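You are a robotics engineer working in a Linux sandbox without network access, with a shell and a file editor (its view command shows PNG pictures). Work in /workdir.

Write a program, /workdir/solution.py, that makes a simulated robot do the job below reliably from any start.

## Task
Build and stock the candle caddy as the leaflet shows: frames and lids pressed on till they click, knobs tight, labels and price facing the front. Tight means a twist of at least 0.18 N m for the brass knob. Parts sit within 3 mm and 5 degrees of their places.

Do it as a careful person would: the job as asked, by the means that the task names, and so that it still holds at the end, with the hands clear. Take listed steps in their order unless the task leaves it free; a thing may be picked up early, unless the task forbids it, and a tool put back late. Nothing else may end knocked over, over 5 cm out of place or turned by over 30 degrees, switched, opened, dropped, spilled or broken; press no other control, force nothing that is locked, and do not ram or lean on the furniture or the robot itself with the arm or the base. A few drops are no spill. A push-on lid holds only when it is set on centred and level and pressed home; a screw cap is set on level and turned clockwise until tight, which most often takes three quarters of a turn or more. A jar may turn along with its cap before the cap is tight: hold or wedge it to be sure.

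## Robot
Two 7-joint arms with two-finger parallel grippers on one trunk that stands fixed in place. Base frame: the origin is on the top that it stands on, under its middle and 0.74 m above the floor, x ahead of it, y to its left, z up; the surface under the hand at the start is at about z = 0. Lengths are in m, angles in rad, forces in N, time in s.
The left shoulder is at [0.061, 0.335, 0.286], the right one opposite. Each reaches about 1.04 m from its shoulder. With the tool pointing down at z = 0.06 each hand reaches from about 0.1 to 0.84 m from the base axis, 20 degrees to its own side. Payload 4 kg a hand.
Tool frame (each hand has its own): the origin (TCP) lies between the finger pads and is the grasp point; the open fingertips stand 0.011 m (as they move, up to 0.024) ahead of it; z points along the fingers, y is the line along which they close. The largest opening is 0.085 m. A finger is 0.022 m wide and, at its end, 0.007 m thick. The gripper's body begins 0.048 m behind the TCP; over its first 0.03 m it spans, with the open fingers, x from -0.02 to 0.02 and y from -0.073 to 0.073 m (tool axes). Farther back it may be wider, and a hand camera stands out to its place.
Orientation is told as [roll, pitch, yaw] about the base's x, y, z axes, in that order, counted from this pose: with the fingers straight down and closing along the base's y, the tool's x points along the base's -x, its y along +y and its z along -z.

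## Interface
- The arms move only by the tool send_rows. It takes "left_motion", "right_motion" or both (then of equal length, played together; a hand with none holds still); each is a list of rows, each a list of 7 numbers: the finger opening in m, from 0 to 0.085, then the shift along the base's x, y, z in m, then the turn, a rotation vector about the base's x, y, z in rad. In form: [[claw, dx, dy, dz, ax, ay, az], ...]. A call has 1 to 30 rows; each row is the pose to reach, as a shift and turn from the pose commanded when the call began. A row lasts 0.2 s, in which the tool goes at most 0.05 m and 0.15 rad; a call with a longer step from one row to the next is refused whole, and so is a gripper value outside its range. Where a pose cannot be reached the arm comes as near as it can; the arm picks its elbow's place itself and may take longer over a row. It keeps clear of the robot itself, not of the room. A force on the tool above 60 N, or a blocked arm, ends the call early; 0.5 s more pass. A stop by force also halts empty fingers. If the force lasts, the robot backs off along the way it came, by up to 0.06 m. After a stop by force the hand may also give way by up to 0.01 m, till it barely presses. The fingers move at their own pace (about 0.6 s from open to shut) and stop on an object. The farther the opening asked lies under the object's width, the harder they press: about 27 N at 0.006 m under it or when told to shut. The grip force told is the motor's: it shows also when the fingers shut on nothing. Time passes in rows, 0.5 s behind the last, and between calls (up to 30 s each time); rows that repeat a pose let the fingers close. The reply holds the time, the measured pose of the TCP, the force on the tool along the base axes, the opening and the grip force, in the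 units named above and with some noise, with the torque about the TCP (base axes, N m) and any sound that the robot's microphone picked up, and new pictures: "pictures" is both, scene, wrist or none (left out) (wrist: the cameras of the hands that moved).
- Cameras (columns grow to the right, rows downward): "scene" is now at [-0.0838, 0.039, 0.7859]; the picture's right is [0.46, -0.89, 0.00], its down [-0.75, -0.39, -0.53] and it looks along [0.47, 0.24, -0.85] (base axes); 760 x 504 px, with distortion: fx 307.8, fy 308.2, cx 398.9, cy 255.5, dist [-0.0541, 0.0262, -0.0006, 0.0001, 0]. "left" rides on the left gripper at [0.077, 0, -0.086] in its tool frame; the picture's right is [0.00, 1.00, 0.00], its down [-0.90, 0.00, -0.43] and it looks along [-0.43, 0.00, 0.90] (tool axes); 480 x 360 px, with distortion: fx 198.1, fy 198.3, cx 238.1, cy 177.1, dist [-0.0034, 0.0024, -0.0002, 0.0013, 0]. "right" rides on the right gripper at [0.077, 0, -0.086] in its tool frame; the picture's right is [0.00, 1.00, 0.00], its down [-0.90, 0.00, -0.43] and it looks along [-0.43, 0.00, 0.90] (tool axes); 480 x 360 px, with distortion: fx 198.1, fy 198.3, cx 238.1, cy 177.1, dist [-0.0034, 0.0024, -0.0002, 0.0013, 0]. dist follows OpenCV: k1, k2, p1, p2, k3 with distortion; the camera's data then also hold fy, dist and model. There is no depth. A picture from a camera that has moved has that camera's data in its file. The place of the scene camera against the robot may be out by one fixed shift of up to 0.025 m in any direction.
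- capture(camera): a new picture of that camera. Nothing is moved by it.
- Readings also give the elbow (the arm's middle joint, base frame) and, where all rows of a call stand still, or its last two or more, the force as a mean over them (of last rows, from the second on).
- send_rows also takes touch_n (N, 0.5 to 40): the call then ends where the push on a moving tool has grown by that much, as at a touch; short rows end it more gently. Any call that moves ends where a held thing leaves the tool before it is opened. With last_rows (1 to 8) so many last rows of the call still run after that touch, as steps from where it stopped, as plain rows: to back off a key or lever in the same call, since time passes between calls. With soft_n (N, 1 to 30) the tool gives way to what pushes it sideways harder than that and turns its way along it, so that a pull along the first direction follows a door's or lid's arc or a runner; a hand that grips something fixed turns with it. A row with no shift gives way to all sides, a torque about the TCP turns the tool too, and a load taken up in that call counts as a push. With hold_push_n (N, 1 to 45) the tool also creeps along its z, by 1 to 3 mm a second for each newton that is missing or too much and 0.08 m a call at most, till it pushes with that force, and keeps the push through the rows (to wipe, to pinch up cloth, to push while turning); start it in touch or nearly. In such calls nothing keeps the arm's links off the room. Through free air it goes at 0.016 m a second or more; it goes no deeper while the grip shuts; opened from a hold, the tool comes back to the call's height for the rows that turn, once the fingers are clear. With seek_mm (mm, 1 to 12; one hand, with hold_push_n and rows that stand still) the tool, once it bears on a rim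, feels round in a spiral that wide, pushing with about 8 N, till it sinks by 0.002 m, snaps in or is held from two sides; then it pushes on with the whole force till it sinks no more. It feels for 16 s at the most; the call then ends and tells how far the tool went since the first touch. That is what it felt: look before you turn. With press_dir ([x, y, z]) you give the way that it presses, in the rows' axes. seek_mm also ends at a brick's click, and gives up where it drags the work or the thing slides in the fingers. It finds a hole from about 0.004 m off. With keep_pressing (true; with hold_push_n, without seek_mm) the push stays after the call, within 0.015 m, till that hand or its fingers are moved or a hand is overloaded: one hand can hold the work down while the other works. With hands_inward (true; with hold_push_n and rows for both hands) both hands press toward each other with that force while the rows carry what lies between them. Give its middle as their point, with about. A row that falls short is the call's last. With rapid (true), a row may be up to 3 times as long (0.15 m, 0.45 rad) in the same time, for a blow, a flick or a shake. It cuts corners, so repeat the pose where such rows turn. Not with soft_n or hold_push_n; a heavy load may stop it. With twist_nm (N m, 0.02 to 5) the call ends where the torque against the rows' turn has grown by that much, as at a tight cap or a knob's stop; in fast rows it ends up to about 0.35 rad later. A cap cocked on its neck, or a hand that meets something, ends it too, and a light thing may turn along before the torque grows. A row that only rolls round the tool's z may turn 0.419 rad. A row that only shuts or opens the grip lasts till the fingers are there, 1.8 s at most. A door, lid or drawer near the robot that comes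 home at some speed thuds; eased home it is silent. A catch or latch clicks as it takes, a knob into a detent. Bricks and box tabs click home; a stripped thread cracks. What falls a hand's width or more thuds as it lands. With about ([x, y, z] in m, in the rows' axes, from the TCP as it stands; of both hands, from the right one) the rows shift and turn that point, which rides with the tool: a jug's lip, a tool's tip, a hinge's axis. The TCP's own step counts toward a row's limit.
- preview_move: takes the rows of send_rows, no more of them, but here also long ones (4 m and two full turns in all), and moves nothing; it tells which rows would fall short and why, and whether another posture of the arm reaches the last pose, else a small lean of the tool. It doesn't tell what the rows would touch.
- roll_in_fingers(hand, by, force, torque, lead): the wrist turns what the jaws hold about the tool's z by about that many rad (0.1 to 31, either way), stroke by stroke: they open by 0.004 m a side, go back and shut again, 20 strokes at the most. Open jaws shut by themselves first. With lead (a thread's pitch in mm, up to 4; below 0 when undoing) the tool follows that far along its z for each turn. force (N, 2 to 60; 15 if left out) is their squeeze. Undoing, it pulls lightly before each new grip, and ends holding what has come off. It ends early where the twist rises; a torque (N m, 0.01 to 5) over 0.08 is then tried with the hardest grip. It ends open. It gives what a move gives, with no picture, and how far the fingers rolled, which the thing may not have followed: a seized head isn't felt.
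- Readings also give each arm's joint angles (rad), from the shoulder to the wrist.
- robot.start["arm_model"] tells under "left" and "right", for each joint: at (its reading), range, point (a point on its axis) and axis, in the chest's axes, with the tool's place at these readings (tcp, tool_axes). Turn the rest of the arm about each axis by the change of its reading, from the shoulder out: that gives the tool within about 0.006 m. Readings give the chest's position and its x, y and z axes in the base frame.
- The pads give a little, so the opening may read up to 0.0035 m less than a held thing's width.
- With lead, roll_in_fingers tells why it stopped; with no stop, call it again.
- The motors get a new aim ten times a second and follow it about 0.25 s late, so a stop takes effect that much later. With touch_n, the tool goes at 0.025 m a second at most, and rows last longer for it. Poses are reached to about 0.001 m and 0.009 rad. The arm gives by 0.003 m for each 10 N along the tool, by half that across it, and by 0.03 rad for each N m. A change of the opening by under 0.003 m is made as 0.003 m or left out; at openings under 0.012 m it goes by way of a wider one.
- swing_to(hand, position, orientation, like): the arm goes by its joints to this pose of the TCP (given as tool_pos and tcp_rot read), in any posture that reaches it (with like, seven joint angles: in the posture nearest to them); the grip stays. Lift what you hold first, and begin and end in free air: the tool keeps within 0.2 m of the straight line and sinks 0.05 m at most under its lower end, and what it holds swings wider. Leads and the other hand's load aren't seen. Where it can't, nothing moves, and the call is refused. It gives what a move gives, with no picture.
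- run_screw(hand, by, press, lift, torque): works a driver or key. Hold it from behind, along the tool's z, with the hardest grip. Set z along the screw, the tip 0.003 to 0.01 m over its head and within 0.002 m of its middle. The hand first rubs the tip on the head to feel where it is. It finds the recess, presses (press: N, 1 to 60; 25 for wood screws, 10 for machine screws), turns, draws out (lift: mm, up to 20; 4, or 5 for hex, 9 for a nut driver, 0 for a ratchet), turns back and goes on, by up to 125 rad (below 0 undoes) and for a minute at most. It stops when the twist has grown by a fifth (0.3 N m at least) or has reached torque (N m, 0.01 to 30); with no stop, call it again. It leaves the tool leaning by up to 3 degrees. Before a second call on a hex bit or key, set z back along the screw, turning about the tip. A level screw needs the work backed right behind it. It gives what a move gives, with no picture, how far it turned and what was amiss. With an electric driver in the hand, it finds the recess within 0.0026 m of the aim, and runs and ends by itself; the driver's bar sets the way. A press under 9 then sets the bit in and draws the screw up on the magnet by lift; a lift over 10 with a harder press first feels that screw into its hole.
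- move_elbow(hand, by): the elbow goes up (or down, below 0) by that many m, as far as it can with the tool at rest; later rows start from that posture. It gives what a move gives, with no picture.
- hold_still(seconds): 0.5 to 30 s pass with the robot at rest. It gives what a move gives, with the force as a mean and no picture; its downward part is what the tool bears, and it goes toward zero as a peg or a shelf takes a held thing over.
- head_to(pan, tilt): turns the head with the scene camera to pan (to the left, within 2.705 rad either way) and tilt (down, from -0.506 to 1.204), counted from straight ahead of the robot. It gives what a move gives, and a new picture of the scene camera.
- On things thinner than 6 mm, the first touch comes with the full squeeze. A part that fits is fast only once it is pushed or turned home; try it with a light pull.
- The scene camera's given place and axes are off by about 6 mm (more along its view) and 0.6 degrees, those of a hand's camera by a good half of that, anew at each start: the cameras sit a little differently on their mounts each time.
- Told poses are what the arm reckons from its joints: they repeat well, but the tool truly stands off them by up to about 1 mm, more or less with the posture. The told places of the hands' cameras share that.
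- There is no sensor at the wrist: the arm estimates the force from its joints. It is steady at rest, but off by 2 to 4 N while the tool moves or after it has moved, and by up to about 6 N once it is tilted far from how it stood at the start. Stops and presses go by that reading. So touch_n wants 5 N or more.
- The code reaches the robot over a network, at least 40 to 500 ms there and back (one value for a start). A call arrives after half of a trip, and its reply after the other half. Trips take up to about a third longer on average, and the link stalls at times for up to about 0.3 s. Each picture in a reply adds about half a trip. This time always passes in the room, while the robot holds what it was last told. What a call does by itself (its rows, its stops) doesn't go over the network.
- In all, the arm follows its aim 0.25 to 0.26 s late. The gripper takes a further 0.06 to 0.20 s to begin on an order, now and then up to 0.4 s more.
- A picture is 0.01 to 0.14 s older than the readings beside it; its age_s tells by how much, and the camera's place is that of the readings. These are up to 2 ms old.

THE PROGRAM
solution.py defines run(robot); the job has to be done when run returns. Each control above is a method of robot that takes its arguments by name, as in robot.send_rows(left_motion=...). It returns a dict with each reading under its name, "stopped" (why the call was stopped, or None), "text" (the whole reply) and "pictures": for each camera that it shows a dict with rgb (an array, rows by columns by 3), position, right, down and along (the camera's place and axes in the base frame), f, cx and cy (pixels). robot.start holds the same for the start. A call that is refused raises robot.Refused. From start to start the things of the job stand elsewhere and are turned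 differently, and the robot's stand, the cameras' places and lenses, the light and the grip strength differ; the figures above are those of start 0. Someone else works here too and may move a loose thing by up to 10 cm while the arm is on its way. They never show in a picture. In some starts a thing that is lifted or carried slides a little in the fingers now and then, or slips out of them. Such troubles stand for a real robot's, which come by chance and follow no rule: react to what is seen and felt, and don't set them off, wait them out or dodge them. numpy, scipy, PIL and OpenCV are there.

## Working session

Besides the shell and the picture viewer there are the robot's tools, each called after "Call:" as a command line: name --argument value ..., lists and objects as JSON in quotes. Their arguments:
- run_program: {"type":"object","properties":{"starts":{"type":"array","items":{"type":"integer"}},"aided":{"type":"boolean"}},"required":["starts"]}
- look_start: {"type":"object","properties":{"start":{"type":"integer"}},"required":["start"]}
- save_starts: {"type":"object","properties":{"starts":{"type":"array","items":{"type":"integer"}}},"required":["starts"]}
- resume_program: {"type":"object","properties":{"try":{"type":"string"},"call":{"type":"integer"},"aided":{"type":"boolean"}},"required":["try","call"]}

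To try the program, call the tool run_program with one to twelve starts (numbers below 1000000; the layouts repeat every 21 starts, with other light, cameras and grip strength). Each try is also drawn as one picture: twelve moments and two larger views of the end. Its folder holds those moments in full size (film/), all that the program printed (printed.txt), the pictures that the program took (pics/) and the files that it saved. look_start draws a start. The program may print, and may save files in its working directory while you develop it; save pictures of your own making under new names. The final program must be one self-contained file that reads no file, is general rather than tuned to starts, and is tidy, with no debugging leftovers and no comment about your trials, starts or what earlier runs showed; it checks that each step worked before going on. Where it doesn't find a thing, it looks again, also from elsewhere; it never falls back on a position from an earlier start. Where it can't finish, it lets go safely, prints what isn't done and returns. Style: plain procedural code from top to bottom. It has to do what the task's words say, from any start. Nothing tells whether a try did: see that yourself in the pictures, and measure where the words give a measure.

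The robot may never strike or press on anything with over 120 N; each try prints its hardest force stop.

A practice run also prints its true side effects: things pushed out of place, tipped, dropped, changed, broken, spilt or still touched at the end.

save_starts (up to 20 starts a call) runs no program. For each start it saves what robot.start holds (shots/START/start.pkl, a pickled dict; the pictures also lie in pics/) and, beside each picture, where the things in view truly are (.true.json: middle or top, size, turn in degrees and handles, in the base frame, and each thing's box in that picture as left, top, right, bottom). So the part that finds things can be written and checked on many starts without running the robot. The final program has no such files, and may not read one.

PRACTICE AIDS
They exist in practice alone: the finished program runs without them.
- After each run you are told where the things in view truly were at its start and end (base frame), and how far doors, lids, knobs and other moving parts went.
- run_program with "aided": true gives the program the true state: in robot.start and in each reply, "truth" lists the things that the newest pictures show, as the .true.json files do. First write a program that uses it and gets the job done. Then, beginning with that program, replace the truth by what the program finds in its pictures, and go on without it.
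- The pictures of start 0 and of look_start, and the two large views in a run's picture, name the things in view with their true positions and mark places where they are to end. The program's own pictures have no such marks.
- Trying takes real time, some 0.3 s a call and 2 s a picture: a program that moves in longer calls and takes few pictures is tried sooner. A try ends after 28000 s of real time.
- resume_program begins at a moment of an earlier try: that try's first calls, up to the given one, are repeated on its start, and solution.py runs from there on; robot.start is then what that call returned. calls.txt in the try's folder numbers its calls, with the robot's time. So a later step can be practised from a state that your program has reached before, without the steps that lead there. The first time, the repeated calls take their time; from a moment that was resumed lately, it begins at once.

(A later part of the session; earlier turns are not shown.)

```bash
cd /workdir && ls && wc -l src/* && cat dev/mk.sh
```

```text
__pycache__
bak
dev
pics
runs
shots
solution.py
src
start0
tmp
   92 src/10_head.py
   33 src/20_solids.py
  127 src/22_parts.py
  332 src/30_arms.py
  184 src/40_fit.py
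   87 src/45_pose.py
  100 src/50_find.py
  262 src/55_look.py
  130 src/60_plan.py
  155 src/70_handle.py
  230 src/80_steps.py
   57 src/90_run.py
 1789 total
#!/bin/bash
# mk.sh: final build; mk.sh log [experiment file]: with logging
cd /workdir
if [ -n "$1" ]; then cat src/*.py dev/log.py $2 > solution.py; else cat src/*.py > solution.py; fi
python3 -m py_compile solution.py && (python3 -m pyflakes solution.py 2>/dev/null | head)
(cd tmp && python3 -c "import runpy; runpy.run_path('../solution.py')")
```

```bash
cd /workdir && cat src/80_steps.py src/90_run.py
```

```text
# ---------------------------------------------------------------- the steps of the leaflet

# Name, kind of part, what it goes on, and where on that.
STEPS = [("left lower candle", "brown candle", "base", (-0.085, 0, 0.0117)),
         ("middle lower candle", "green candle", "base", (0, 0, 0.0117)),
         ("right lower candle", "brown candle", "base", (0.085, 0, 0.0117)),
         ("left lower lid", "lid", "left lower candle", (0, 0, 0.0565)),
         ("middle lower lid", "lid", "middle lower candle", (0, 0, 0.0565)),
         ("right lower lid", "lid", "right lower candle", (0, 0, 0.0565)),
         ("left frame", "frame", "base", (-POST_X, 0, 0.012)),
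         ("right frame", "frame", "base", (POST_X, 0, 0.012)),
         ("upper tier", "tier", "base", (0, 0, 0.1277)),
         ("left upper candle", "green candle", "upper tier", (-0.05, 0, 0.003)),
         ("right upper candle", "brown candle", "upper tier", (0.05, 0, 0.003)),
         ("left upper lid", "lid", "left upper candle", (0, 0, 0.0565)),
         ("right upper lid", "lid", "right upper candle", (0, 0, 0.0565)),
         ("handle bar", "bar", "base", (0, 0, 0.2345)),
         ("left knob", "knob", "left frame", (0, 0, 0.2441)),
         ("right knob", "knob", "right frame", (0, 0, 0.2441)),
         ("price sign", "sign", "base", (0, -0.0576, 0.008))]
THREAD, PITCH = 0.0056, 0.001          # a knob runs this far down its stud in all, and in each turn


def hover_over(thing):
    """Brings the hand that has set a part down over it again, with the fingers open."""
    how = handling_of(thing)
    over, opening = above(thing["pose"] @ thing["grip"], how.lift), min(OPEN, how.width + SPARE)
    if distance(tool(thing["hand"]), over) > 0.025 or state["gap"][thing["hand"]] != opening:
        travel(thing["hand"], over, opening)


def press_home(hand, forces):
    """Pushes straight down, harder and harder, till a click has been heard. Returns whether it was."""
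    for force in forces:
        if "snap" not in state["heard"]:
            follow(hand, [state["aim"][hand]] * 10, hold_push_n=force, press_dir=[0, 0, -1])
    return "snap" in state["heard"]


def press_lid(hand, lid):
    """Presses on the middle of a lid with the shut fingertips."""
    axes = state["aim"][hand][:3, :3]
    edge = np.array([-0.011 * np.sign(axes[2, 0].round(1)), 0, tip_of(0)])
    set_gap(hand, 0)
    lower(hand, frame(apply(lid["pose"], (0, 0, 0.022)) - axes @ edge, axes), touch_n=TOUCH)
    lid["fast"] = lid["placed"] = press_home(hand, (24, 36))
    rise(hand, 0.05)
    if not lid["fast"]:
        raise Mishap("the lid does not click")
    put(lid, lid["support"]["pose"] @ lid["seat"])


def face_front(lid):
    """Looks whether a candle has turned while its lid went on, and turns it back by the lid."""
    hand, candle, how = lid["hand"], lid["support"], HANDLING["lid"]
    for _ in range(3):
        if not find_front(hand, candle):
            raise Mishap("the candle's label is not to be seen")
        off = turn_between(candle["pose"], candle["support"]["pose"] @ candle["seat"])[2]
        if abs(off) < 0.035:
            return
        hover_over(lid)
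        lower(hand, lid["pose"] @ lid["grip"], touch_n=TOUCH)
        set_gap(hand, how.width - SQUEEZE)
        aim, middle = state["aim"][hand], frame(lid["pose"][:3, 3])
        glide(hand, middle @ frame(axes=turn(z=off)) @ inverse(middle) @ aim)
        put(candle, candle["pose"] @ frame(axes=turn(z=off)))
        set_gap(hand, how.width + SPARE)
        rise(hand, how.lift)
    raise Mishap("the candle's label does not face the front")


def roll(hand, knob, by, torque):
    """Turns a knob on its stud, clockwise by above zero. Returns whether the twist has risen to torque."""
    reply = call("roll_in_fingers", hand=hand, by=by, force=20, lead=1000 * PITCH * np.sign(by), torque=torque)
    state["aim"][hand] = tool(hand)
    knob["turned"] = max(0, knob["turned"] + reply["fingers rolled"])
    set_gap(hand, HANDLING["knob"].width + SPARE)
    return "twist" in str(reply["stopped"])


def screw_on(hand, knob):
    """Runs a knob down its stud till it is tight; where it jams on the way, it is backed off a turn."""
    how, loose = HANDLING["knob"], knob["pose"] @ knob["grip"]
    start, stiff = pointing(loose[:3, 3], polar(hand, loose)[1] + 1), False    # from here the wrist has room to roll
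    for _ in range(10):
        sunk = min(THREAD, PITCH * knob["turned"] / (2 * PI))
        travel(hand, above(start, how.lift), how.width + SPARE)
        lower(hand, above(start, -sunk), touch_n=TOUCH)
        if not stiff:
            stiff = roll(hand, knob, 16, 0.25)
        elif sunk < 0.6 * THREAD:
            roll(hand, knob, -2 * PI, 0.25)
            stiff = False
        else:
            roll(hand, knob, 2, 0.32)
            knob["fast"] = True
        rise(hand, how.lift)
        if knob["fast"]:
            put(knob, above(knob["pose"], -THREAD))
            return
    knob["placed"] = PITCH * knob["turned"] / (2 * PI) < 2 * THREAD      # else it has not taken to the thread
    raise Mishap("the knob does not come tight")


def carry(thing, seat, support=None):
    """Takes a thing to another place on the table, or into a holder."""
    if not state["load"]:
        fetch(thing, place_of(support, seat))
    set_down(support, seat)
    let_go(support, seat)


def stand_up(thing, support, seat):
    """Turns a part that has fallen over a quarter turn towards upright, or else on the table so that it can be."""
    if "holder" in thing:
        holder, place = thing["holder"]
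        goals = [(place, holder), (place @ frame(axes=turn(z=PI)), holder), (seat, support)]
    else:
        axes = UPRIGHT if lean_of(thing["pose"]) < 2 else ON_SIDE
        goals = [(place, None) for place in islice(free_places(thing, axes), 24)]
    efforts = [effort_of(thing, place_of(holder, place)) for place, holder in goals]
    if min(efforts, default=np.inf) < np.inf:
        carry(thing, *goals[np.argmin(efforts)])
    else:
        carry(thing, stopover(thing, thing, [place_of(holder, place) for place, holder in goals[:8]]))
    search(thing["hand"], thing)


def take_up(thing, support, seat):
    """Gets a part into a hand that can set it in its seat, if need be by way of other places on the table."""
    for _ in range(4):
        if is_tipped(thing["pose"]):
            stand_up(thing, support, seat)
    if is_tipped(thing["pose"]):
        raise Mishap(f"the {thing['kind']} does not stay upright")
    if (thing["kind"] == "sign" or family(thing["kind"]) == "candle") and not thing.get("front"):
        thing["front"] = find_front("left", thing)
    goal = support["pose"] @ seat
    if plan(thing, goal) is None:
        mover = thing["support"] if thing["support"] and thing["support"]["kind"] == "stand" else thing
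        if mover is not thing:
            mover.setdefault("home", mover["pose"])
        carry(mover, stopover(mover, thing, [goal]))
    fetch(thing, goal)


def make_room():
    """Takes the bar aside if it lies so close that no hand would fit between it and the upper tier."""
    bar = next(thing for thing in state["things"] if thing["kind"] == "bar")
    if room_beside(bar["pose"]) < 0.108 or state["load"]:
        seat = next(frame(at) for _, kind, _, at in STEPS if kind == "bar")
        carry(bar, stopover(bar, bar, [state["base"]["pose"] @ seat]))


def look_ahead(thing, support, seat):
    """Looks at a seat with the empty hand: at a stud from all round, else from where the hand will hold the part."""
    goal = support["pose"] @ seat
    way = plan(thing, goal)
    if way and thing["kind"] == "knob":
        views = max(views_round(way["hand"], goal[:3, 3], 0.17, (0, -0.3, 0.3)), key=len, default=[])
        pose, agreement, _ = fit(views, support, NEARBY, goal, np.zeros(6))
        if agreement < LEAST_AGREEMENT:
            state["base"]["lost"] = True
            raise Mishap("the stud is not where it was")
        put(support, pose)
    elif way:
        travel(way["hand"], above(goal @ way["grip"], handling_of(thing).hover), OPEN)
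        sight(take_view(way["hand"]), support)


def bring(thing, support, seat):
    """Takes a part to its seat and leaves it there; a frame is pressed home first, a knob started on its thread."""
    if state["load"] and state["load"]["thing"] is not thing:
        put_back()
    if not state["load"]:
        if thing["kind"] in HIDING:
            look_ahead(thing, support, seat)
        take_up(thing, support, seat)
    hand, state["heard"] = state["load"]["hand"], ""
    set_down(support, seat)
    if thing["kind"] == "frame" and not press_home(hand, (24, 36)):
        rise(hand, HANDLING["frame"].hover)
        raise Mishap("the frame does not click")
    if thing["kind"] == "knob":
        thing["turned"] = 0
        roll(hand, thing, 3, 0.25)
    thing.update(seat=seat, placed=True, fast=thing["kind"] in ("frame", "lid") and "snap" in state["heard"])
    let_go(support, seat)


def inspect(thing):
    """Looks whether a part sits right; if not, it counts as loose again."""
    hand, goal = thing["hand"], thing["support"]["pose"] @ thing["seat"]
    hover_over(thing)
    view = take_view(hand)
    pose, thing["placed"] = home_in(view, thing, PERCHED if thing["kind"] in ("tier", "bar") else NEARBY), False
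    if pose is None:
        thing["lost"] = True
        raise Mishap(f"the {thing['kind']} has not stayed in its place")
    put(thing, pose)
    if family(thing["kind"]) == "candle" and not (read_label([view], thing) or find_front(hand, thing)):
        raise Mishap("the candle's label is not to be seen")
    pose, askew = thing["pose"], 0.2 if family(thing["kind"]) == "candle" else 0.05     # a candle is trued by its lid
    if apart(pose, goal) > 0.0028 or distance(pose, goal) > 0.005 or np.linalg.norm(turn_between(pose, goal)) > askew:
        raise Mishap(f"the {thing['kind']} does not sit right")
    put(thing, upright(*pose[:2, 3], goal[2, 3], yaw_of(pose)))
    thing["placed"] = True


def install(thing, support, seat):
    """Brings a part to its seat, looks whether it sits right and makes it fast there."""
    if not thing.get("placed"):
        bring(thing, support, seat)
    if thing["kind"] == "knob":
        screw_on(thing["hand"], thing)
    elif not thing["fast"]:
        inspect(thing)
        if thing["kind"] == "lid":
            press_lid(thing["hand"], thing)
    if thing["kind"] == "lid":
        face_front(thing)


def easiest(kind, goal, used):
    """The unused part of a kind that is easiest to bring to goal."""
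    spare = [thing for thing in state["things"] if thing["kind"] == kind and not any(thing is part for part in used)]
    return spare[0] if len(spare) == 1 else min(
        spare, key=lambda thing: effort_of(thing, goal) + 3 * apart(thing["pose"], goal))


def begin(robot):
    """Notes what is known before the robot has looked round."""
    start = robot.start
    state.update(robot=robot, readings=dict(start), things=[], load=None, heard="", parked=set(), mishaps=0,
                 open=TABLE_TOP)
    state["shoulder"] = {hand: np.array([0.06, side * 0.33, 0.286]) for hand, side in zip(HANDS, (1, -1))}
    state["aim"] = {hand: tool(hand) for hand in HANDS}
    state["gap"] = {hand: OPEN for hand in HANDS}
    state["mount"] = {hand: np.eye(4) for hand in HANDS}
    state["fixtures"] = surface_points([disc(x, y, (0, 0.36), 0.05, "unknown") for x, y, _ in state["shoulder"].values()]
                                       + [disc(-0.03, 0, (0, 0.7), 0.06, "unknown")], 0.015)


def withdraw():
    """Sets down whatever is still held, and takes both hands clear."""
    load = state["load"]
    for last_resort in (False, True):
        try:
            if state["load"] and holding():
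                if last_resort:
                    glide(load["hand"], above(tool(load["hand"]), -load["thing"]["pose"][2, 3] - 0.01), touch_n=TOUCH)
                    let_go(None, load["thing"]["pose"])
                else:
                    put_back()
        except Mishap as mishap:
            print(f"While letting go: {mishap}")
    state["load"] = None
    for hand in HANDS:
        try:
            park(hand)
        except Mishap as mishap:
            print(f"While taking the {hand} hand clear: {mishap}")


def run(robot):
    begin(robot)
    done = {}
    try:
        persist(survey)
        done["base"] = state["base"] = next(thing for thing in state["things"] if thing["kind"] == "base")
        for hand in HANDS[::-1]:
            persist(calibrate, hand, done["base"])
        for name, kind, support, at in STEPS:
            if kind == "tier":
                persist(make_room)
            part = easiest(kind, done[support]["pose"] @ frame(at), done.values())
            persist(install, part, done[support], frame(at))
            done[name] = part
        for thing in state["things"]:
            if "home" in thing:
                persist(carry, thing, thing["home"])
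        print("The caddy is built and stocked.")
    except Exception as mishap:
        print(f"Stopped: {mishap}. Not done: {', '.join(step[0] for step in STEPS if step[0] not in done) or 'tidying up'}.")
    withdraw()
```

```bash
cd /workdir && cat src/10_head.py src/20_solids.py src/22_parts.py
```

```text
"""Builds and stocks the candle caddy."""
from collections import namedtuple
from itertools import chain, islice, product

import cv2
import numpy as np
from numpy.linalg import inv as inverse
from scipy.ndimage import gaussian_filter1d
from scipy.spatial.transform import Rotation

PI = np.pi
DOWN = np.diag([-1.0, 1.0, -1.0])      # tool axes with the fingers straight down

# What the program knows while it runs; filled in by run().
state = {}


class Mishap(Exception):
    """Something went wrong; the step has to be begun again."""


# ---------------------------------------------------------------- geometry

def frame(at=(0, 0, 0), axes=np.eye(3)):
    pose = np.eye(4)
    pose[:3, :3], pose[:3, 3] = axes, at
    return pose


def turn(x=0.0, y=0.0, z=0.0):
    return Rotation.from_rotvec([x, y, z]).as_matrix()


def upright(x, y, z, yaw):
    return frame((x, y, z), turn(z=yaw))


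def apply(pose, points):
    return np.asarray(points, float) @ pose[:3, :3].T + pose[:3, 3]


def yaw_of(pose):
    return np.arctan2(pose[1, 0] - pose[0, 1], pose[0, 0] + pose[1, 1])


def lean_of(pose):
    return np.arccos(np.clip(pose[2, 2], -1, 1))


def is_tipped(*poses):
    return max(lean_of(pose) for pose in poses) > 0.3


def wrap(angle):
    return (angle + PI) % (2 * PI) - PI


def unit(vector):
    return vector / np.linalg.norm(vector, axis=-1, keepdims=True)


def turn_between(a, b):
    """Rotation vector, in base axes, that takes the axes of pose a to those of pose b."""
    return Rotation.from_matrix(b[:3, :3] @ a[:3, :3].T).as_rotvec()


def distance(a, b):
    return np.linalg.norm(a[:3, 3] - b[:3, 3])


def difference(a, b):
    """The distance between two poses, or their turn as the way of a point 0.1 m out, whichever is more."""
    return max(distance(a, b), 0.1 * np.linalg.norm(turn_between(a, b)))


def apart(a, b):
    """The level distance between two poses."""
    return np.linalg.norm(a[:2, 3] - b[:2, 3])


def shifted(pose, by):
    return frame(pose[:3, 3] + by, pose[:3, :3])


def above(pose, height):
    return shifted(pose, (0, 0, height))


def around(count):
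    return np.arange(count) * 2 * PI / count


# ---------------------------------------------------------------- shapes of the parts

# Colours as shares of the table's colour. Nothing is measured against "unknown".
PAINTS = {"table": (1.0, 1.0, 1.0), "iron": (0.29, 0.28, 0.27), "hole": (0.08, 0.08, 0.08),
          "oak": (0.88, 0.72, 0.48), "walnut": (0.52, 0.35, 0.28), "brass": (0.72, 0.52, 0.1),
          "brown": (0.33, 0.22, 0.13), "green": (0.24, 0.32, 0.23), "wax": (0.6, 0.55, 0.45),
          "label": (0.92, 0.9, 0.84), "steel": (0.6, 0.6, 0.6), "slate": (0.17, 0.17, 0.17),
          "unknown": (0.0, 0.0, 0.0)}
PAINT_INDEX = {name: i for i, name in enumerate(PAINTS)}
COLOURS = np.array(list(PAINTS.values()))


def block(x, y, z, paint):
    """A box given by its three ranges."""
    ranges = np.array([x, y, z], float)
    return {"pose": frame(ranges.mean(1)), "half": np.abs(ranges[:, 1] - ranges[:, 0]) / 2,
            "round": False, "bore": 0.0, "paint": PAINT_INDEX[paint]}


def rod(a, b, radius, paint, bore=0.0):
    """A cylinder from a to b, a tube if it has a bore."""
    a, b = np.array(a, float), np.array(b, float)
    z = unit(b - a)
    x = unit(np.cross((0, 1, 0) if abs(z[1]) < 0.9 else (1, 0, 0), z))
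    return {"pose": frame((a + b) / 2, np.column_stack([x, np.cross(z, x), z])),
            "half": np.array([radius, radius, np.linalg.norm(b - a) / 2]),
            "round": True, "bore": bore, "paint": PAINT_INDEX[paint]}


def disc(x, y, z, radius, paint, bore=0.0):
    return rod((x, y, z[0]), (x, y, z[1]), radius, paint, bore)



def fence(half_x, half_y, foot, top):
    """A rail on balusters round a tray."""
    solids = []
    for side in (-1, 1):
        solids += [rod((-half_x, side * half_y, top), (half_x, side * half_y, top), 0.0018, "iron"),
                   rod((side * half_x, -half_y, top), (side * half_x, half_y, top), 0.0018, "iron")]
        solids += [disc(x, side * half_y, (foot, top), 0.0008, "iron") for x in np.linspace(-half_x, half_x, 9)]
    return solids


def jar(colour):
    """A candle; its glossy side mirrors the table, so only rim and wax show their edges."""
    return [disc(0, 0, (0.0476, 0.0625), 0.0235, colour, bore=0.0204), disc(0, 0, (0, 0.0484), 0.0205, "wax"),
            disc(0, 0, (0, 0.0612), 0.0236, "unknown", bore=0.0233)]


def label(colour):
    """A candle's label and the glass round it: skins that reach by an arc to either side of the front."""
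    return [dict(disc(0, 0, (0.022, 0.0525), 0.0238, "label"), arc=0.762),
            dict(disc(0, 0, (0.008, 0.0605), 0.0237, colour), arc=1.15)]


# Each part stands on z = 0 of its own frame. The caddy's length is x, and its front faces -y.
SIDES = (-1, 1)
POST_X, POST_Y = 0.145, 0.042
SHAPES = {
    "base": [block((-0.14, 0.14), (-0.05, 0.05), (0.010, 0.0117), "iron"),
             block((-0.0358, 0.0358), (-0.064, -0.05), (0.004, 0.018), "iron"),
             block((-0.0315, 0.0315), (-0.0606, -0.0546), (0.0179, 0.01805), "hole")]
    + fence(0.128, 0.047, 0.0117, 0.0347)
    + [block((i * 0.138, i * 0.152), (-0.05, 0.05), (0, 0.011), "iron") for i in SIDES]
    + [disc(i * POST_X, j * POST_Y, (0.011, 0.036), 0.0062, "iron") for i in SIDES for j in SIDES]
    + [disc(i * POST_X, j * POST_Y, (0.0359, 0.03605), 0.0032, "hole") for i in SIDES for j in SIDES],
    "tier": [block((-0.1403, 0.1403), (-0.029, 0.029), (0, 0.003), "iron")]
    + fence(0.1206, 0.028, 0.003, 0.025)
    + [block((i * 0.1497, i * 0.158), (-0.029, 0.029), (0, 0.003), "iron") for i in SIDES]
    + [block((i * 0.13, i * 0.155), (j * 0.0097, j * 0.0288), (0, 0.003), "iron") for i in SIDES for j in SIDES],
    "frame": [block((-0.003, 0.003), (-0.008, 0.008), (0.1155, 0.2225), "iron"),
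              block((-0.006, 0.006), (-0.029, 0.029), (0.110, 0.1157), "iron"),
              disc(0, 0, (0.2225, 0.25), 0.003, "steel")]
    + [disc(0, j * POST_Y, (0, 0.057), 0.0026, "iron") for j in SIDES]
    + [disc(0, j * POST_Y, (0.022, 0.0257), 0.0056, "iron") for j in SIDES]
    + [rod((0, j * POST_Y, 0.057), (0, j * 0.0225, 0.110), 0.0026, "iron") for j in SIDES],
    "bar": [block((-0.163, 0.163), (-0.0109, 0.0109), (0, 0.0158), "walnut")]
    + [disc(i * POST_X, 0, (0.0157, 0.01585), 0.0049, "hole") for i in SIDES],
    "brown candle": jar("brown"),
    "green candle": jar("green"),
    "lid": [disc(0, 0, (0.007, 0.0158), 0.0245, "oak"), disc(0, 0, (0.0158, 0.017), 0.0233, "oak"),
            disc(0, 0, (0, 0.007), 0.019, "unknown")],
    "knob": [disc(0, 0, (0, 0.019), 0.0125, "brass"), disc(0, 0, (0.019, 0.024), 0.0083, "brass")],
    "sign": [block((-0.03, 0.03), (-0.002, 0.002), (0, 0.034), "oak"),
             block((-0.03, 0.03), (-0.0021, -0.002), (0, 0.034), "slate")],
    "stand": [block((-0.0398, 0.0398), (-0.0198, 0.0198), (0, 0.0176), "oak")],
    "rack": [block((-0.073, 0.073), (-0.06, 0.06), (0, 0.028), "oak")],
}


def family(kind):
    return kind.split()[-1]


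def is_round(kind):
    return all(solid["round"] for solid in SHAPES[kind])


def tip_of(gap):
    """How far the fingertips stand ahead of the tool point."""
    return 0.011 + 0.013 * (1 - min(gap / 0.085, 1) ** 2.3)


def hand_solids(gap):
    """Fingers, linkage, body, wrist and camera, in the tool's frame."""
    tip, inner = tip_of(gap), gap / 2
    solids = [disc(0, 0, (-0.15, -0.078), 0.04, "unknown"), disc(0, 0, (-0.35, -0.14), 0.047, "unknown"),
              block((-0.02, 0.02), (-0.064 - gap / 9, 0.064 + gap / 9), (-0.1, -0.048), "unknown"),
              block((0.03, 0.1), (-0.05, 0.05), (-0.14, -0.09), "unknown")]
    for side in SIDES:
        solids += [block((-0.011, 0.011), (side * inner, side * (inner + 0.008)), (tip - 0.02, tip), "unknown"),
                   block((-0.012, 0.012), (side * inner, side * (inner + 0.015)), (tip - 0.04, tip - 0.018), "unknown"),
                   block((-0.02, 0.02), (side * (inner - 0.004), side * (inner + 0.03)), (-0.05, tip - 0.038), "unknown")]
    return solids


def surface_points(solids, spacing=0.007):
    """Points spread over the surfaces of solids."""
    clouds = []
    for solid in solids:
        half = solid["half"]
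        grid = np.stack(np.meshgrid(*(np.linspace(-1, 1, int(2 * h / spacing) + 2) for h in half)), -1).reshape(-1, 3)
        grid = grid[np.abs(grid).max(1) == 1]
        if solid["round"]:
            grid[:, :2] *= np.abs(grid[:, :2]).max(1, keepdims=True) / (np.hypot(grid[:, :1], grid[:, 1:2]) + 1e-9)
        clouds.append(apply(solid["pose"], grid * half))
    cloud = np.vstack(clouds)
    return cloud[np.unique(np.round(cloud / 0.003), axis=0, return_index=True)[1]]


def bounds_of(points):
    return block(*zip(points.min(0), points.max(0)), "unknown")


def gaps_to(solids, points):
    """How far each point lies from the nearest of some solids; below zero inside one."""
    gaps = np.full(len(points), np.inf)
    for solid in solids:
        local = np.abs(apply(inverse(solid["pose"]), points))
        if solid["round"]:
            beyond = np.column_stack([np.hypot(local[:, 0], local[:, 1]), local[:, 2]]) - solid["half"][1:]
        else:
            beyond = local - solid["half"]
        gaps = np.minimum(gaps, np.linalg.norm(np.maximum(beyond, 0), axis=1) + np.minimum(beyond.max(1), 0))
    return gaps


SURFACES = {kind: surface_points(solids) for kind, solids in SHAPES.items()}
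BOUNDS = {kind: bounds_of(points) for kind, points in SURFACES.items()}


def middle_of(kind, pose):
    return frame((pose @ BOUNDS[kind]["pose"])[:3, 3])


def resting(kind, axes):
    """The pose of a part that rests on the table with its axes turned so, and its middle over the origin."""
    points = SURFACES[kind] @ axes.T
    return frame((*-(points.min(0) + points.max(0))[:2] / 2, -points[:, 2].min()), axes)
```

```bash
cd /workdir && cat src/30_arms.py
```

```text
# ---------------------------------------------------------------- moving the arms

HANDS = ("left", "right")
UPPER_ARM, FOREARM, WRIST_TO_TOOL = 0.42, 0.314, 0.31
OPEN = 0.085
CLEAR_HEIGHT = 0.38                    # a hand this high passes over everything on the table
TOUCH = 6
ROWS = 21                              # in one call


def call(control, **arguments):
    """Uses one of the robot's controls and keeps its readings."""
    try:
        reply = getattr(state["robot"], control)(**arguments)
    except state["robot"].Refused as refusal:
        raise Mishap(f"{control} was refused: {refusal}") from None
    state["readings"].update(reply)
    state["heard"] += str(reply.get("heard", ""))
    load = state["load"]
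    if load:
        put(load["thing"], tool(load["hand"]) @ load["held"])
    return reply


def put(thing, pose):
    """Notes a thing's new pose; what stands in or on it goes along."""
    for other in state["things"]:
        if other["support"] is thing:
            put(other, pose @ inverse(thing["pose"]) @ other["pose"])
    thing["pose"] = pose


def other_hand(hand):
    return HANDS[hand == "left"]


def reading(hand, name):
    return np.array(state["readings"][hand + "_" + name], float)


def tool(hand):
    return frame(reading(hand, "tool_pos"), Rotation.from_euler("xyz", reading(hand, "tcp_rot")).as_matrix() @ DOWN)


def pointing(at, heading, lean=0.0):
    """A tool pose with the camera on the side of heading; the hand leans to that side by lean."""
    return frame(at, turn(z=heading + PI) @ turn(y=-lean) @ DOWN)


def heading_of(pose):
    return np.arctan2(pose[1, 0], pose[0, 0])


def wrist_of(hand, pose):
    """Where the wrist is at a tool pose, counted from the shoulder."""
    return pose[:3, 3] - WRIST_TO_TOOL * pose[:3, 2] - state["shoulder"][hand]


def barred(hand, pose):
    """Whether a pose brings wrist or camera too near the other arm, or lies where the hand has been held up."""
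    points = apply(pose, [(0, 0, -0.08), (0, 0, -WRIST_TO_TOOL), (0.07, 0, -0.1)]) - state["shoulder"][other_hand(hand)]
    return (np.hypot(points[:, 0], points[:, 1]) < (0.135, 0.135, 0.11)).any() or any(
        hand == which and distance(pose, stop) < 0.03 and np.linalg.norm(turn_between(pose, stop)) < 0.15
        for which, stop in state["stops"])


def posture(hand, pose):
    """The joint angles for a tool pose with the elbow up, or None if that is out of easy reach."""
    wrist = wrist_of(hand, pose)
    reach = np.linalg.norm(wrist)
    if not 0.255 < reach < 0.712 or barred(hand, pose):
        return None
    bearing = np.arctan2(wrist[1], wrist[0])
    elbow = np.arccos((reach ** 2 - UPPER_ARM ** 2 - FOREARM ** 2) / (2 * UPPER_ARM * FOREARM))
    slope = np.arccos(wrist[2] / reach) + np.arccos((reach ** 2 + FOREARM ** 2 - UPPER_ARM ** 2) / (2 * reach * FOREARM))
    local = (turn(z=bearing) @ turn(y=slope)).T @ pose[:3, :3]
    twist, bend = np.arctan2(local[1, 2], local[0, 2]), np.arccos(local[2, 2])
    roll = np.arctan2(-local[2, 1], local[2, 0])
    if not (0.25 < bend < 1.95 and abs(roll) < 2.85 and abs(twist) < PI / 2):
        return None
    if wrist[2] < 0.1:
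        bent = turn(z=bearing) @ turn(y=slope - elbow) @ (0, 0, UPPER_ARM)
        links = [rod((0, 0, 0), bent, 0.095, "unknown"), rod(bent, wrist, 0.085, "unknown")]
        if gaps_to(links, state["tall"] - state["shoulder"][hand]).min(initial=1) < 0:
            return None
    mirror = 1 if hand == "left" else -1
    return np.array([-mirror * bearing, slope - elbow, 0, elbow, mirror * twist, bend, mirror * roll])


def cramped(hand):
    """Whether an arm has wound itself so far out of its easy posture that a joint would soon be at its end."""
    easy = posture(hand, tool(hand))
    return easy is None or (np.abs(reading(hand, "joint angles") - easy)[[0, 2, 6]] > (1.7, 2, 1)).any()


def play(hand, poses, **options):
    """Sends the tool through poses, one row each. Returns why it stopped, if it did, and by how far it fell short."""
    aim = state["aim"][hand]
    rows = [[float(v) for v in (state["gap"][hand], *(pose[:3, 3] - aim[:3, 3]), *turn_between(aim, pose))]
            for pose in poses]
    stopped = call("send_rows", **{hand + "_motion": rows}, **options)["stopped"]
    now = tool(hand)
    state["aim"][hand] = now if stopped or difference(now, poses[-1]) > 0.0015 else poses[-1]
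    return stopped, difference(now, poses[-1])


def back_out(hand, poses):
    """Takes a hand that has been held up among some poses a little way back through them, and bars that place."""
    reached = int(np.argmin([difference(tool(hand), pose) for pose in poses]))
    if not cramped(hand):
        state["stops"].append((hand, poses[min(reached + 1, len(poses) - 1)]))
    way = poses[max(0, reached - 5):max(1, reached)][::-1]
    play(hand, (line(tool(hand), way[0]) + way[1:])[:ROWS])


def follow(hand, poses, gap=None, slack=0.02, **options):
    """Moves the tool through poses. Returns whether a touch ended the move."""
    state["gap"][hand], start = state["gap"][hand] if gap is None else gap, state["aim"][hand]
    for first in range(0, len(poses), ROWS):
        stopped, miss = play(hand, poses[first:first + ROWS], **options)
        if state["load"] and not holding():
            raise Mishap(f"the {state['load']['thing']['kind']} has slipped out")
        if stopped and "touch_n" in options and "blocked" not in stopped:
            return True
        if (stopped or miss > slack) and "hold_push_n" not in options:
            back_out(hand, [start] + poses[:first + ROWS])
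            raise Mishap(stopped or f"the {hand} hand fell short")
    return False


def holding():
    load = state["load"]
    return bool(load) and reading(load["hand"], "finger_gap") > load["width"] - 0.004


def line(start, goal, step=0.04):
    """Poses on the straight way from start to goal."""
    rotation = turn_between(start, goal)
    count = int(max(distance(start, goal) / step, np.linalg.norm(rotation) / 0.13)) + 1
    return [frame(start[:3, 3] + share * (goal[:3, 3] - start[:3, 3]), turn(*(share * rotation)) @ start[:3, :3])
            for share in np.arange(1, count + 1) / count]


def glide(hand, goal, step=0.04, **options):
    return follow(hand, line(state["aim"][hand], goal, step), **options)


def settle(hand, goal, within, point=(0, 0, 0)):
    """Trims what the arm misses goal by, as it shows at a point that rides with the tool."""
    for _ in range(3):
        miss, twist = apply(goal, point) - apply(tool(hand), point), turn_between(tool(hand), goal)
        twist *= np.linalg.norm(twist) > 0.007
        if np.linalg.norm(miss[:2]) < within and not twist.any():
            break
        aim = state["aim"][hand]
        axes = turn(*(0.8 * twist)) @ aim[:3, :3]
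        glide(hand, frame(apply(aim, point) + 0.8 * miss - axes @ point, axes))


def lower(hand, goal, **options):
    """Goes level to above goal and then down to it."""
    aim = state["aim"][hand]
    over = above(goal, max(0, aim[2, 3] - goal[2, 3]))
    return follow(hand, line(aim, over) + line(over, goal, 0.02), **options)


def rise(hand, by):
    glide(hand, above(state["aim"][hand], by), 0.02)


def set_gap(hand, gap):
    """Opens or shuts the fingers; returns the opening that they come to."""
    follow(hand, [state["aim"][hand]], gap)
    return float(reading(hand, "finger_gap"))


def polar(hand, pose):
    """Radius, bearing and height of a tool pose round its shoulder, and its roll, pitch and yaw."""
    x, y, _ = pose[:3, 3] - state["shoulder"][hand]
    angles = Rotation.from_matrix(pose[:3, :3] @ DOWN).as_euler("xyz")
    joints = posture(hand, pose)
    roll = (reading(hand, "joint angles") if joints is None else joints)[6] * (1 if hand == "left" else -1)
    middle = np.arctan2(y, x) - PI - roll
    return np.array([np.hypot(x, y), np.arctan2(y, x), pose[2, 3], *angles[:2], middle + wrap(angles[2] - middle)])


def pose_at(hand, corner):
    radius, bearing, height, *angles = corner
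    at = state["shoulder"][hand][:2] + radius * np.array([np.cos(bearing), np.sin(bearing)])
    return frame((*at, height), Rotation.from_euler("xyz", angles).as_matrix() @ DOWN)


def arc(hand, corners):
    """Poses along a path given by polar corners."""
    poses = []
    for a, b in zip(corners, corners[1:]):
        length = np.linalg.norm((b - a)[:3] * (1, max(a[0], b[0]), 1))
        count = int(np.ceil(max(length / 0.04, np.linalg.norm((b - a)[3:]) / 0.12) - 0.01))
        poses += [pose_at(hand, corner) for corner in np.linspace(a, b, count + 1)[1:]]
    return poses


def rests_on(thing, other):
    """Whether a thing is the other, or stands in or on it."""
    return thing is not None and (thing is other or rests_on(thing["support"], other))


def obstacles(but=None):
    """Points on the fixtures and on all things but one and what that carries."""
    return np.vstack([state["fixtures"]] + [apply(thing["pose"], SURFACES[thing["kind"]])
                                            for thing in state["things"] if not rests_on(thing, but)])


def corners_of(solids):
    return np.vstack([apply(solid["pose"], CORNERS * solid["half"]) for solid in solids])


def over_table(solids, pose):
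    return apply(pose, corners_of(solids))[:, 2].min()


def clearance(solids, pose, points):
    """The room between points and solids that ride on a tool at pose."""
    local, corners = apply(inverse(pose), points), corners_of(solids)
    close = np.all((local > corners.min(0) - 0.05) & (local < corners.max(0) + 0.05), axis=1)
    return gaps_to(solids, local[close]).min(initial=0.05)


def moving_solids(hand, load):
    """A hand and what it holds, in the tool's frame."""
    if not load:
        return hand_solids(state["gap"][hand])
    box = BOUNDS[load["thing"]["kind"]]
    return hand_solids(load["width"]) + [dict(box, pose=load["held"] @ box["pose"])]


def detours(a, b):
    """Corners between two polar ones: first plain ways up, round and down, then ways picked at random."""
    lowest = max(a[2], b[2])
    for margin in (0.03, 0.015):
        for height in np.arange(lowest, 0.56, 0.03):
            for most, least in ((1, 0), (0.52, 0.28), (0.42, 0.36), (0.3, 0.2)):
                yield margin, [np.r_[np.clip(end[0], least, most), end[1], height, end[3:]] for end in (a, b)]
    chance = np.random.default_rng(0)
    for _ in range(600):
        up, down = (end + chance.uniform(-1, 1, 6) * (0.08, 0.1, 0, 0, 0, 0) * chance.integers(2)
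                    + (0, 0, chance.uniform(0, 0.25), 0, 0, 0) for end in (a, b))
        via = a + (b - a) * chance.uniform(size=6)
        via[[0, 2]] = chance.uniform(0.25, 0.62), lowest + chance.uniform(0, 0.2)
        yield 0.015, [up, via, down]


def route(hand, start, goal, load=None):
    """A clear way from start to goal for a hand and its load, or None."""
    solids, points = moving_solids(hand, load), obstacles(load and load["thing"])
    a, b = polar(hand, start), polar(hand, goal)

    def room_at(pose):
        return min(clearance(solids, pose, points), over_table(solids, pose))

    rooms = [room_at(start), room_at(goal)]
    for margin, corners in detours(a, b):
        poses = arc(hand, [a, *corners, b])
        joints = [posture(hand, pose) for pose in poses[2:]]
        if any(angles is None for angles in joints) or np.abs(np.diff(joints, axis=0)).max(initial=0) > 1:
            continue
        if all(room_at(pose) > min([margin] + [
                room - 0.002 + 0.15 * apart(pose, end) for room, end in zip(rooms, (start, goal))]) for pose in poses):
            return poses or [goal]
    return None


def swing(hand, goal):
    """Lifts the empty hand clear and takes it by its joints to a high pose, with the elbow up."""
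    aim = state["aim"][hand]
    if aim[2, 3] < CLEAR_HEIGHT - 0.01:
        now = polar(hand, aim)
        clear = pose_at(hand, np.r_[np.clip(now[0], 0.25, 0.45), now[1], CLEAR_HEIGHT, now[3:]])
        follow(hand, route(hand, aim, clear) or line(aim, above(aim, CLEAR_HEIGHT - aim[2, 3])), slack=np.inf)
    stopped = call("swing_to", hand=hand, position=goal[:3, 3].tolist(), like=posture(hand, goal).tolist(),
                   orientation=Rotation.from_matrix(goal[:3, :3] @ DOWN).as_euler("xyz").tolist())["stopped"]
    state["aim"][hand] = tool(hand)
    if stopped:
        raise Mishap(stopped)


def park(hand):
    """Raises an arm out of the other's way."""
    if hand not in state["parked"]:
        bearing = 0.0 if hand == "right" else 1.0
        at = state["shoulder"][hand][:2] + 0.36 * np.array([np.cos(bearing), np.sin(bearing)])
        swing(hand, pointing((*at, 0.66), bearing, -0.6))
        state["parked"].add(hand)


def mind_elbow(hand):
    """Raises an elbow that has drifted aside; the farther the arm is stretched, the sooner."""
    wrist = wrist_of(hand, tool(hand))
    aside = (reading(hand, "elbow") - state["shoulder"][hand]) @ unit(np.cross(wrist, (0, 0, 1)))
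    if abs(aside) > np.interp(np.linalg.norm(wrist), (0.55, 0.7), (0.14, 0.07)):
        call("move_elbow", hand=hand, by=0.2)


def set_out(hand, goal):
    """Returns a clear way to goal; an empty hand is swung above it first if it is parked, cramped or boxed in."""
    afresh = hand in state["parked"] or (cramped(hand) and not state["load"])
    poses = None if afresh else route(hand, state["aim"][hand], goal, state["load"])
    if poses is None and not state["load"]:
        end = polar(hand, goal)
        high = pose_at(hand, np.r_[np.clip(end[0], 0.3, 0.42), end[1], max(end[2], CLEAR_HEIGHT), 0, 0, end[5]])
        state["parked"].discard(hand)
        swing(hand, pointing(high[:3, 3], end[1]) if posture(hand, high) is None else high)
        poses = route(hand, state["aim"][hand], goal)
    if poses is None:
        raise Mishap(f"the {hand} hand has no clear way")
    return poses


def travel(hand, goal, gap=None):
    """Takes a hand to goal, clear of everything, while the other is parked."""
    park(other_hand(hand))
    state["gap"][hand] = state["gap"][hand] if gap is None else gap
    poses, may_restart = set_out(hand, goal), not state["load"]
    while poses:
        stretched = any(np.linalg.norm(wrist_of(hand, pose)) > 0.62 for pose in poses[:ROWS])
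        count = 7 if stretched else ROWS
        follow(hand, poses[:count])
        mind_elbow(hand)
        poses = poses[count:]
        if may_restart and cramped(hand):
            poses, may_restart = set_out(hand, goal), False
```

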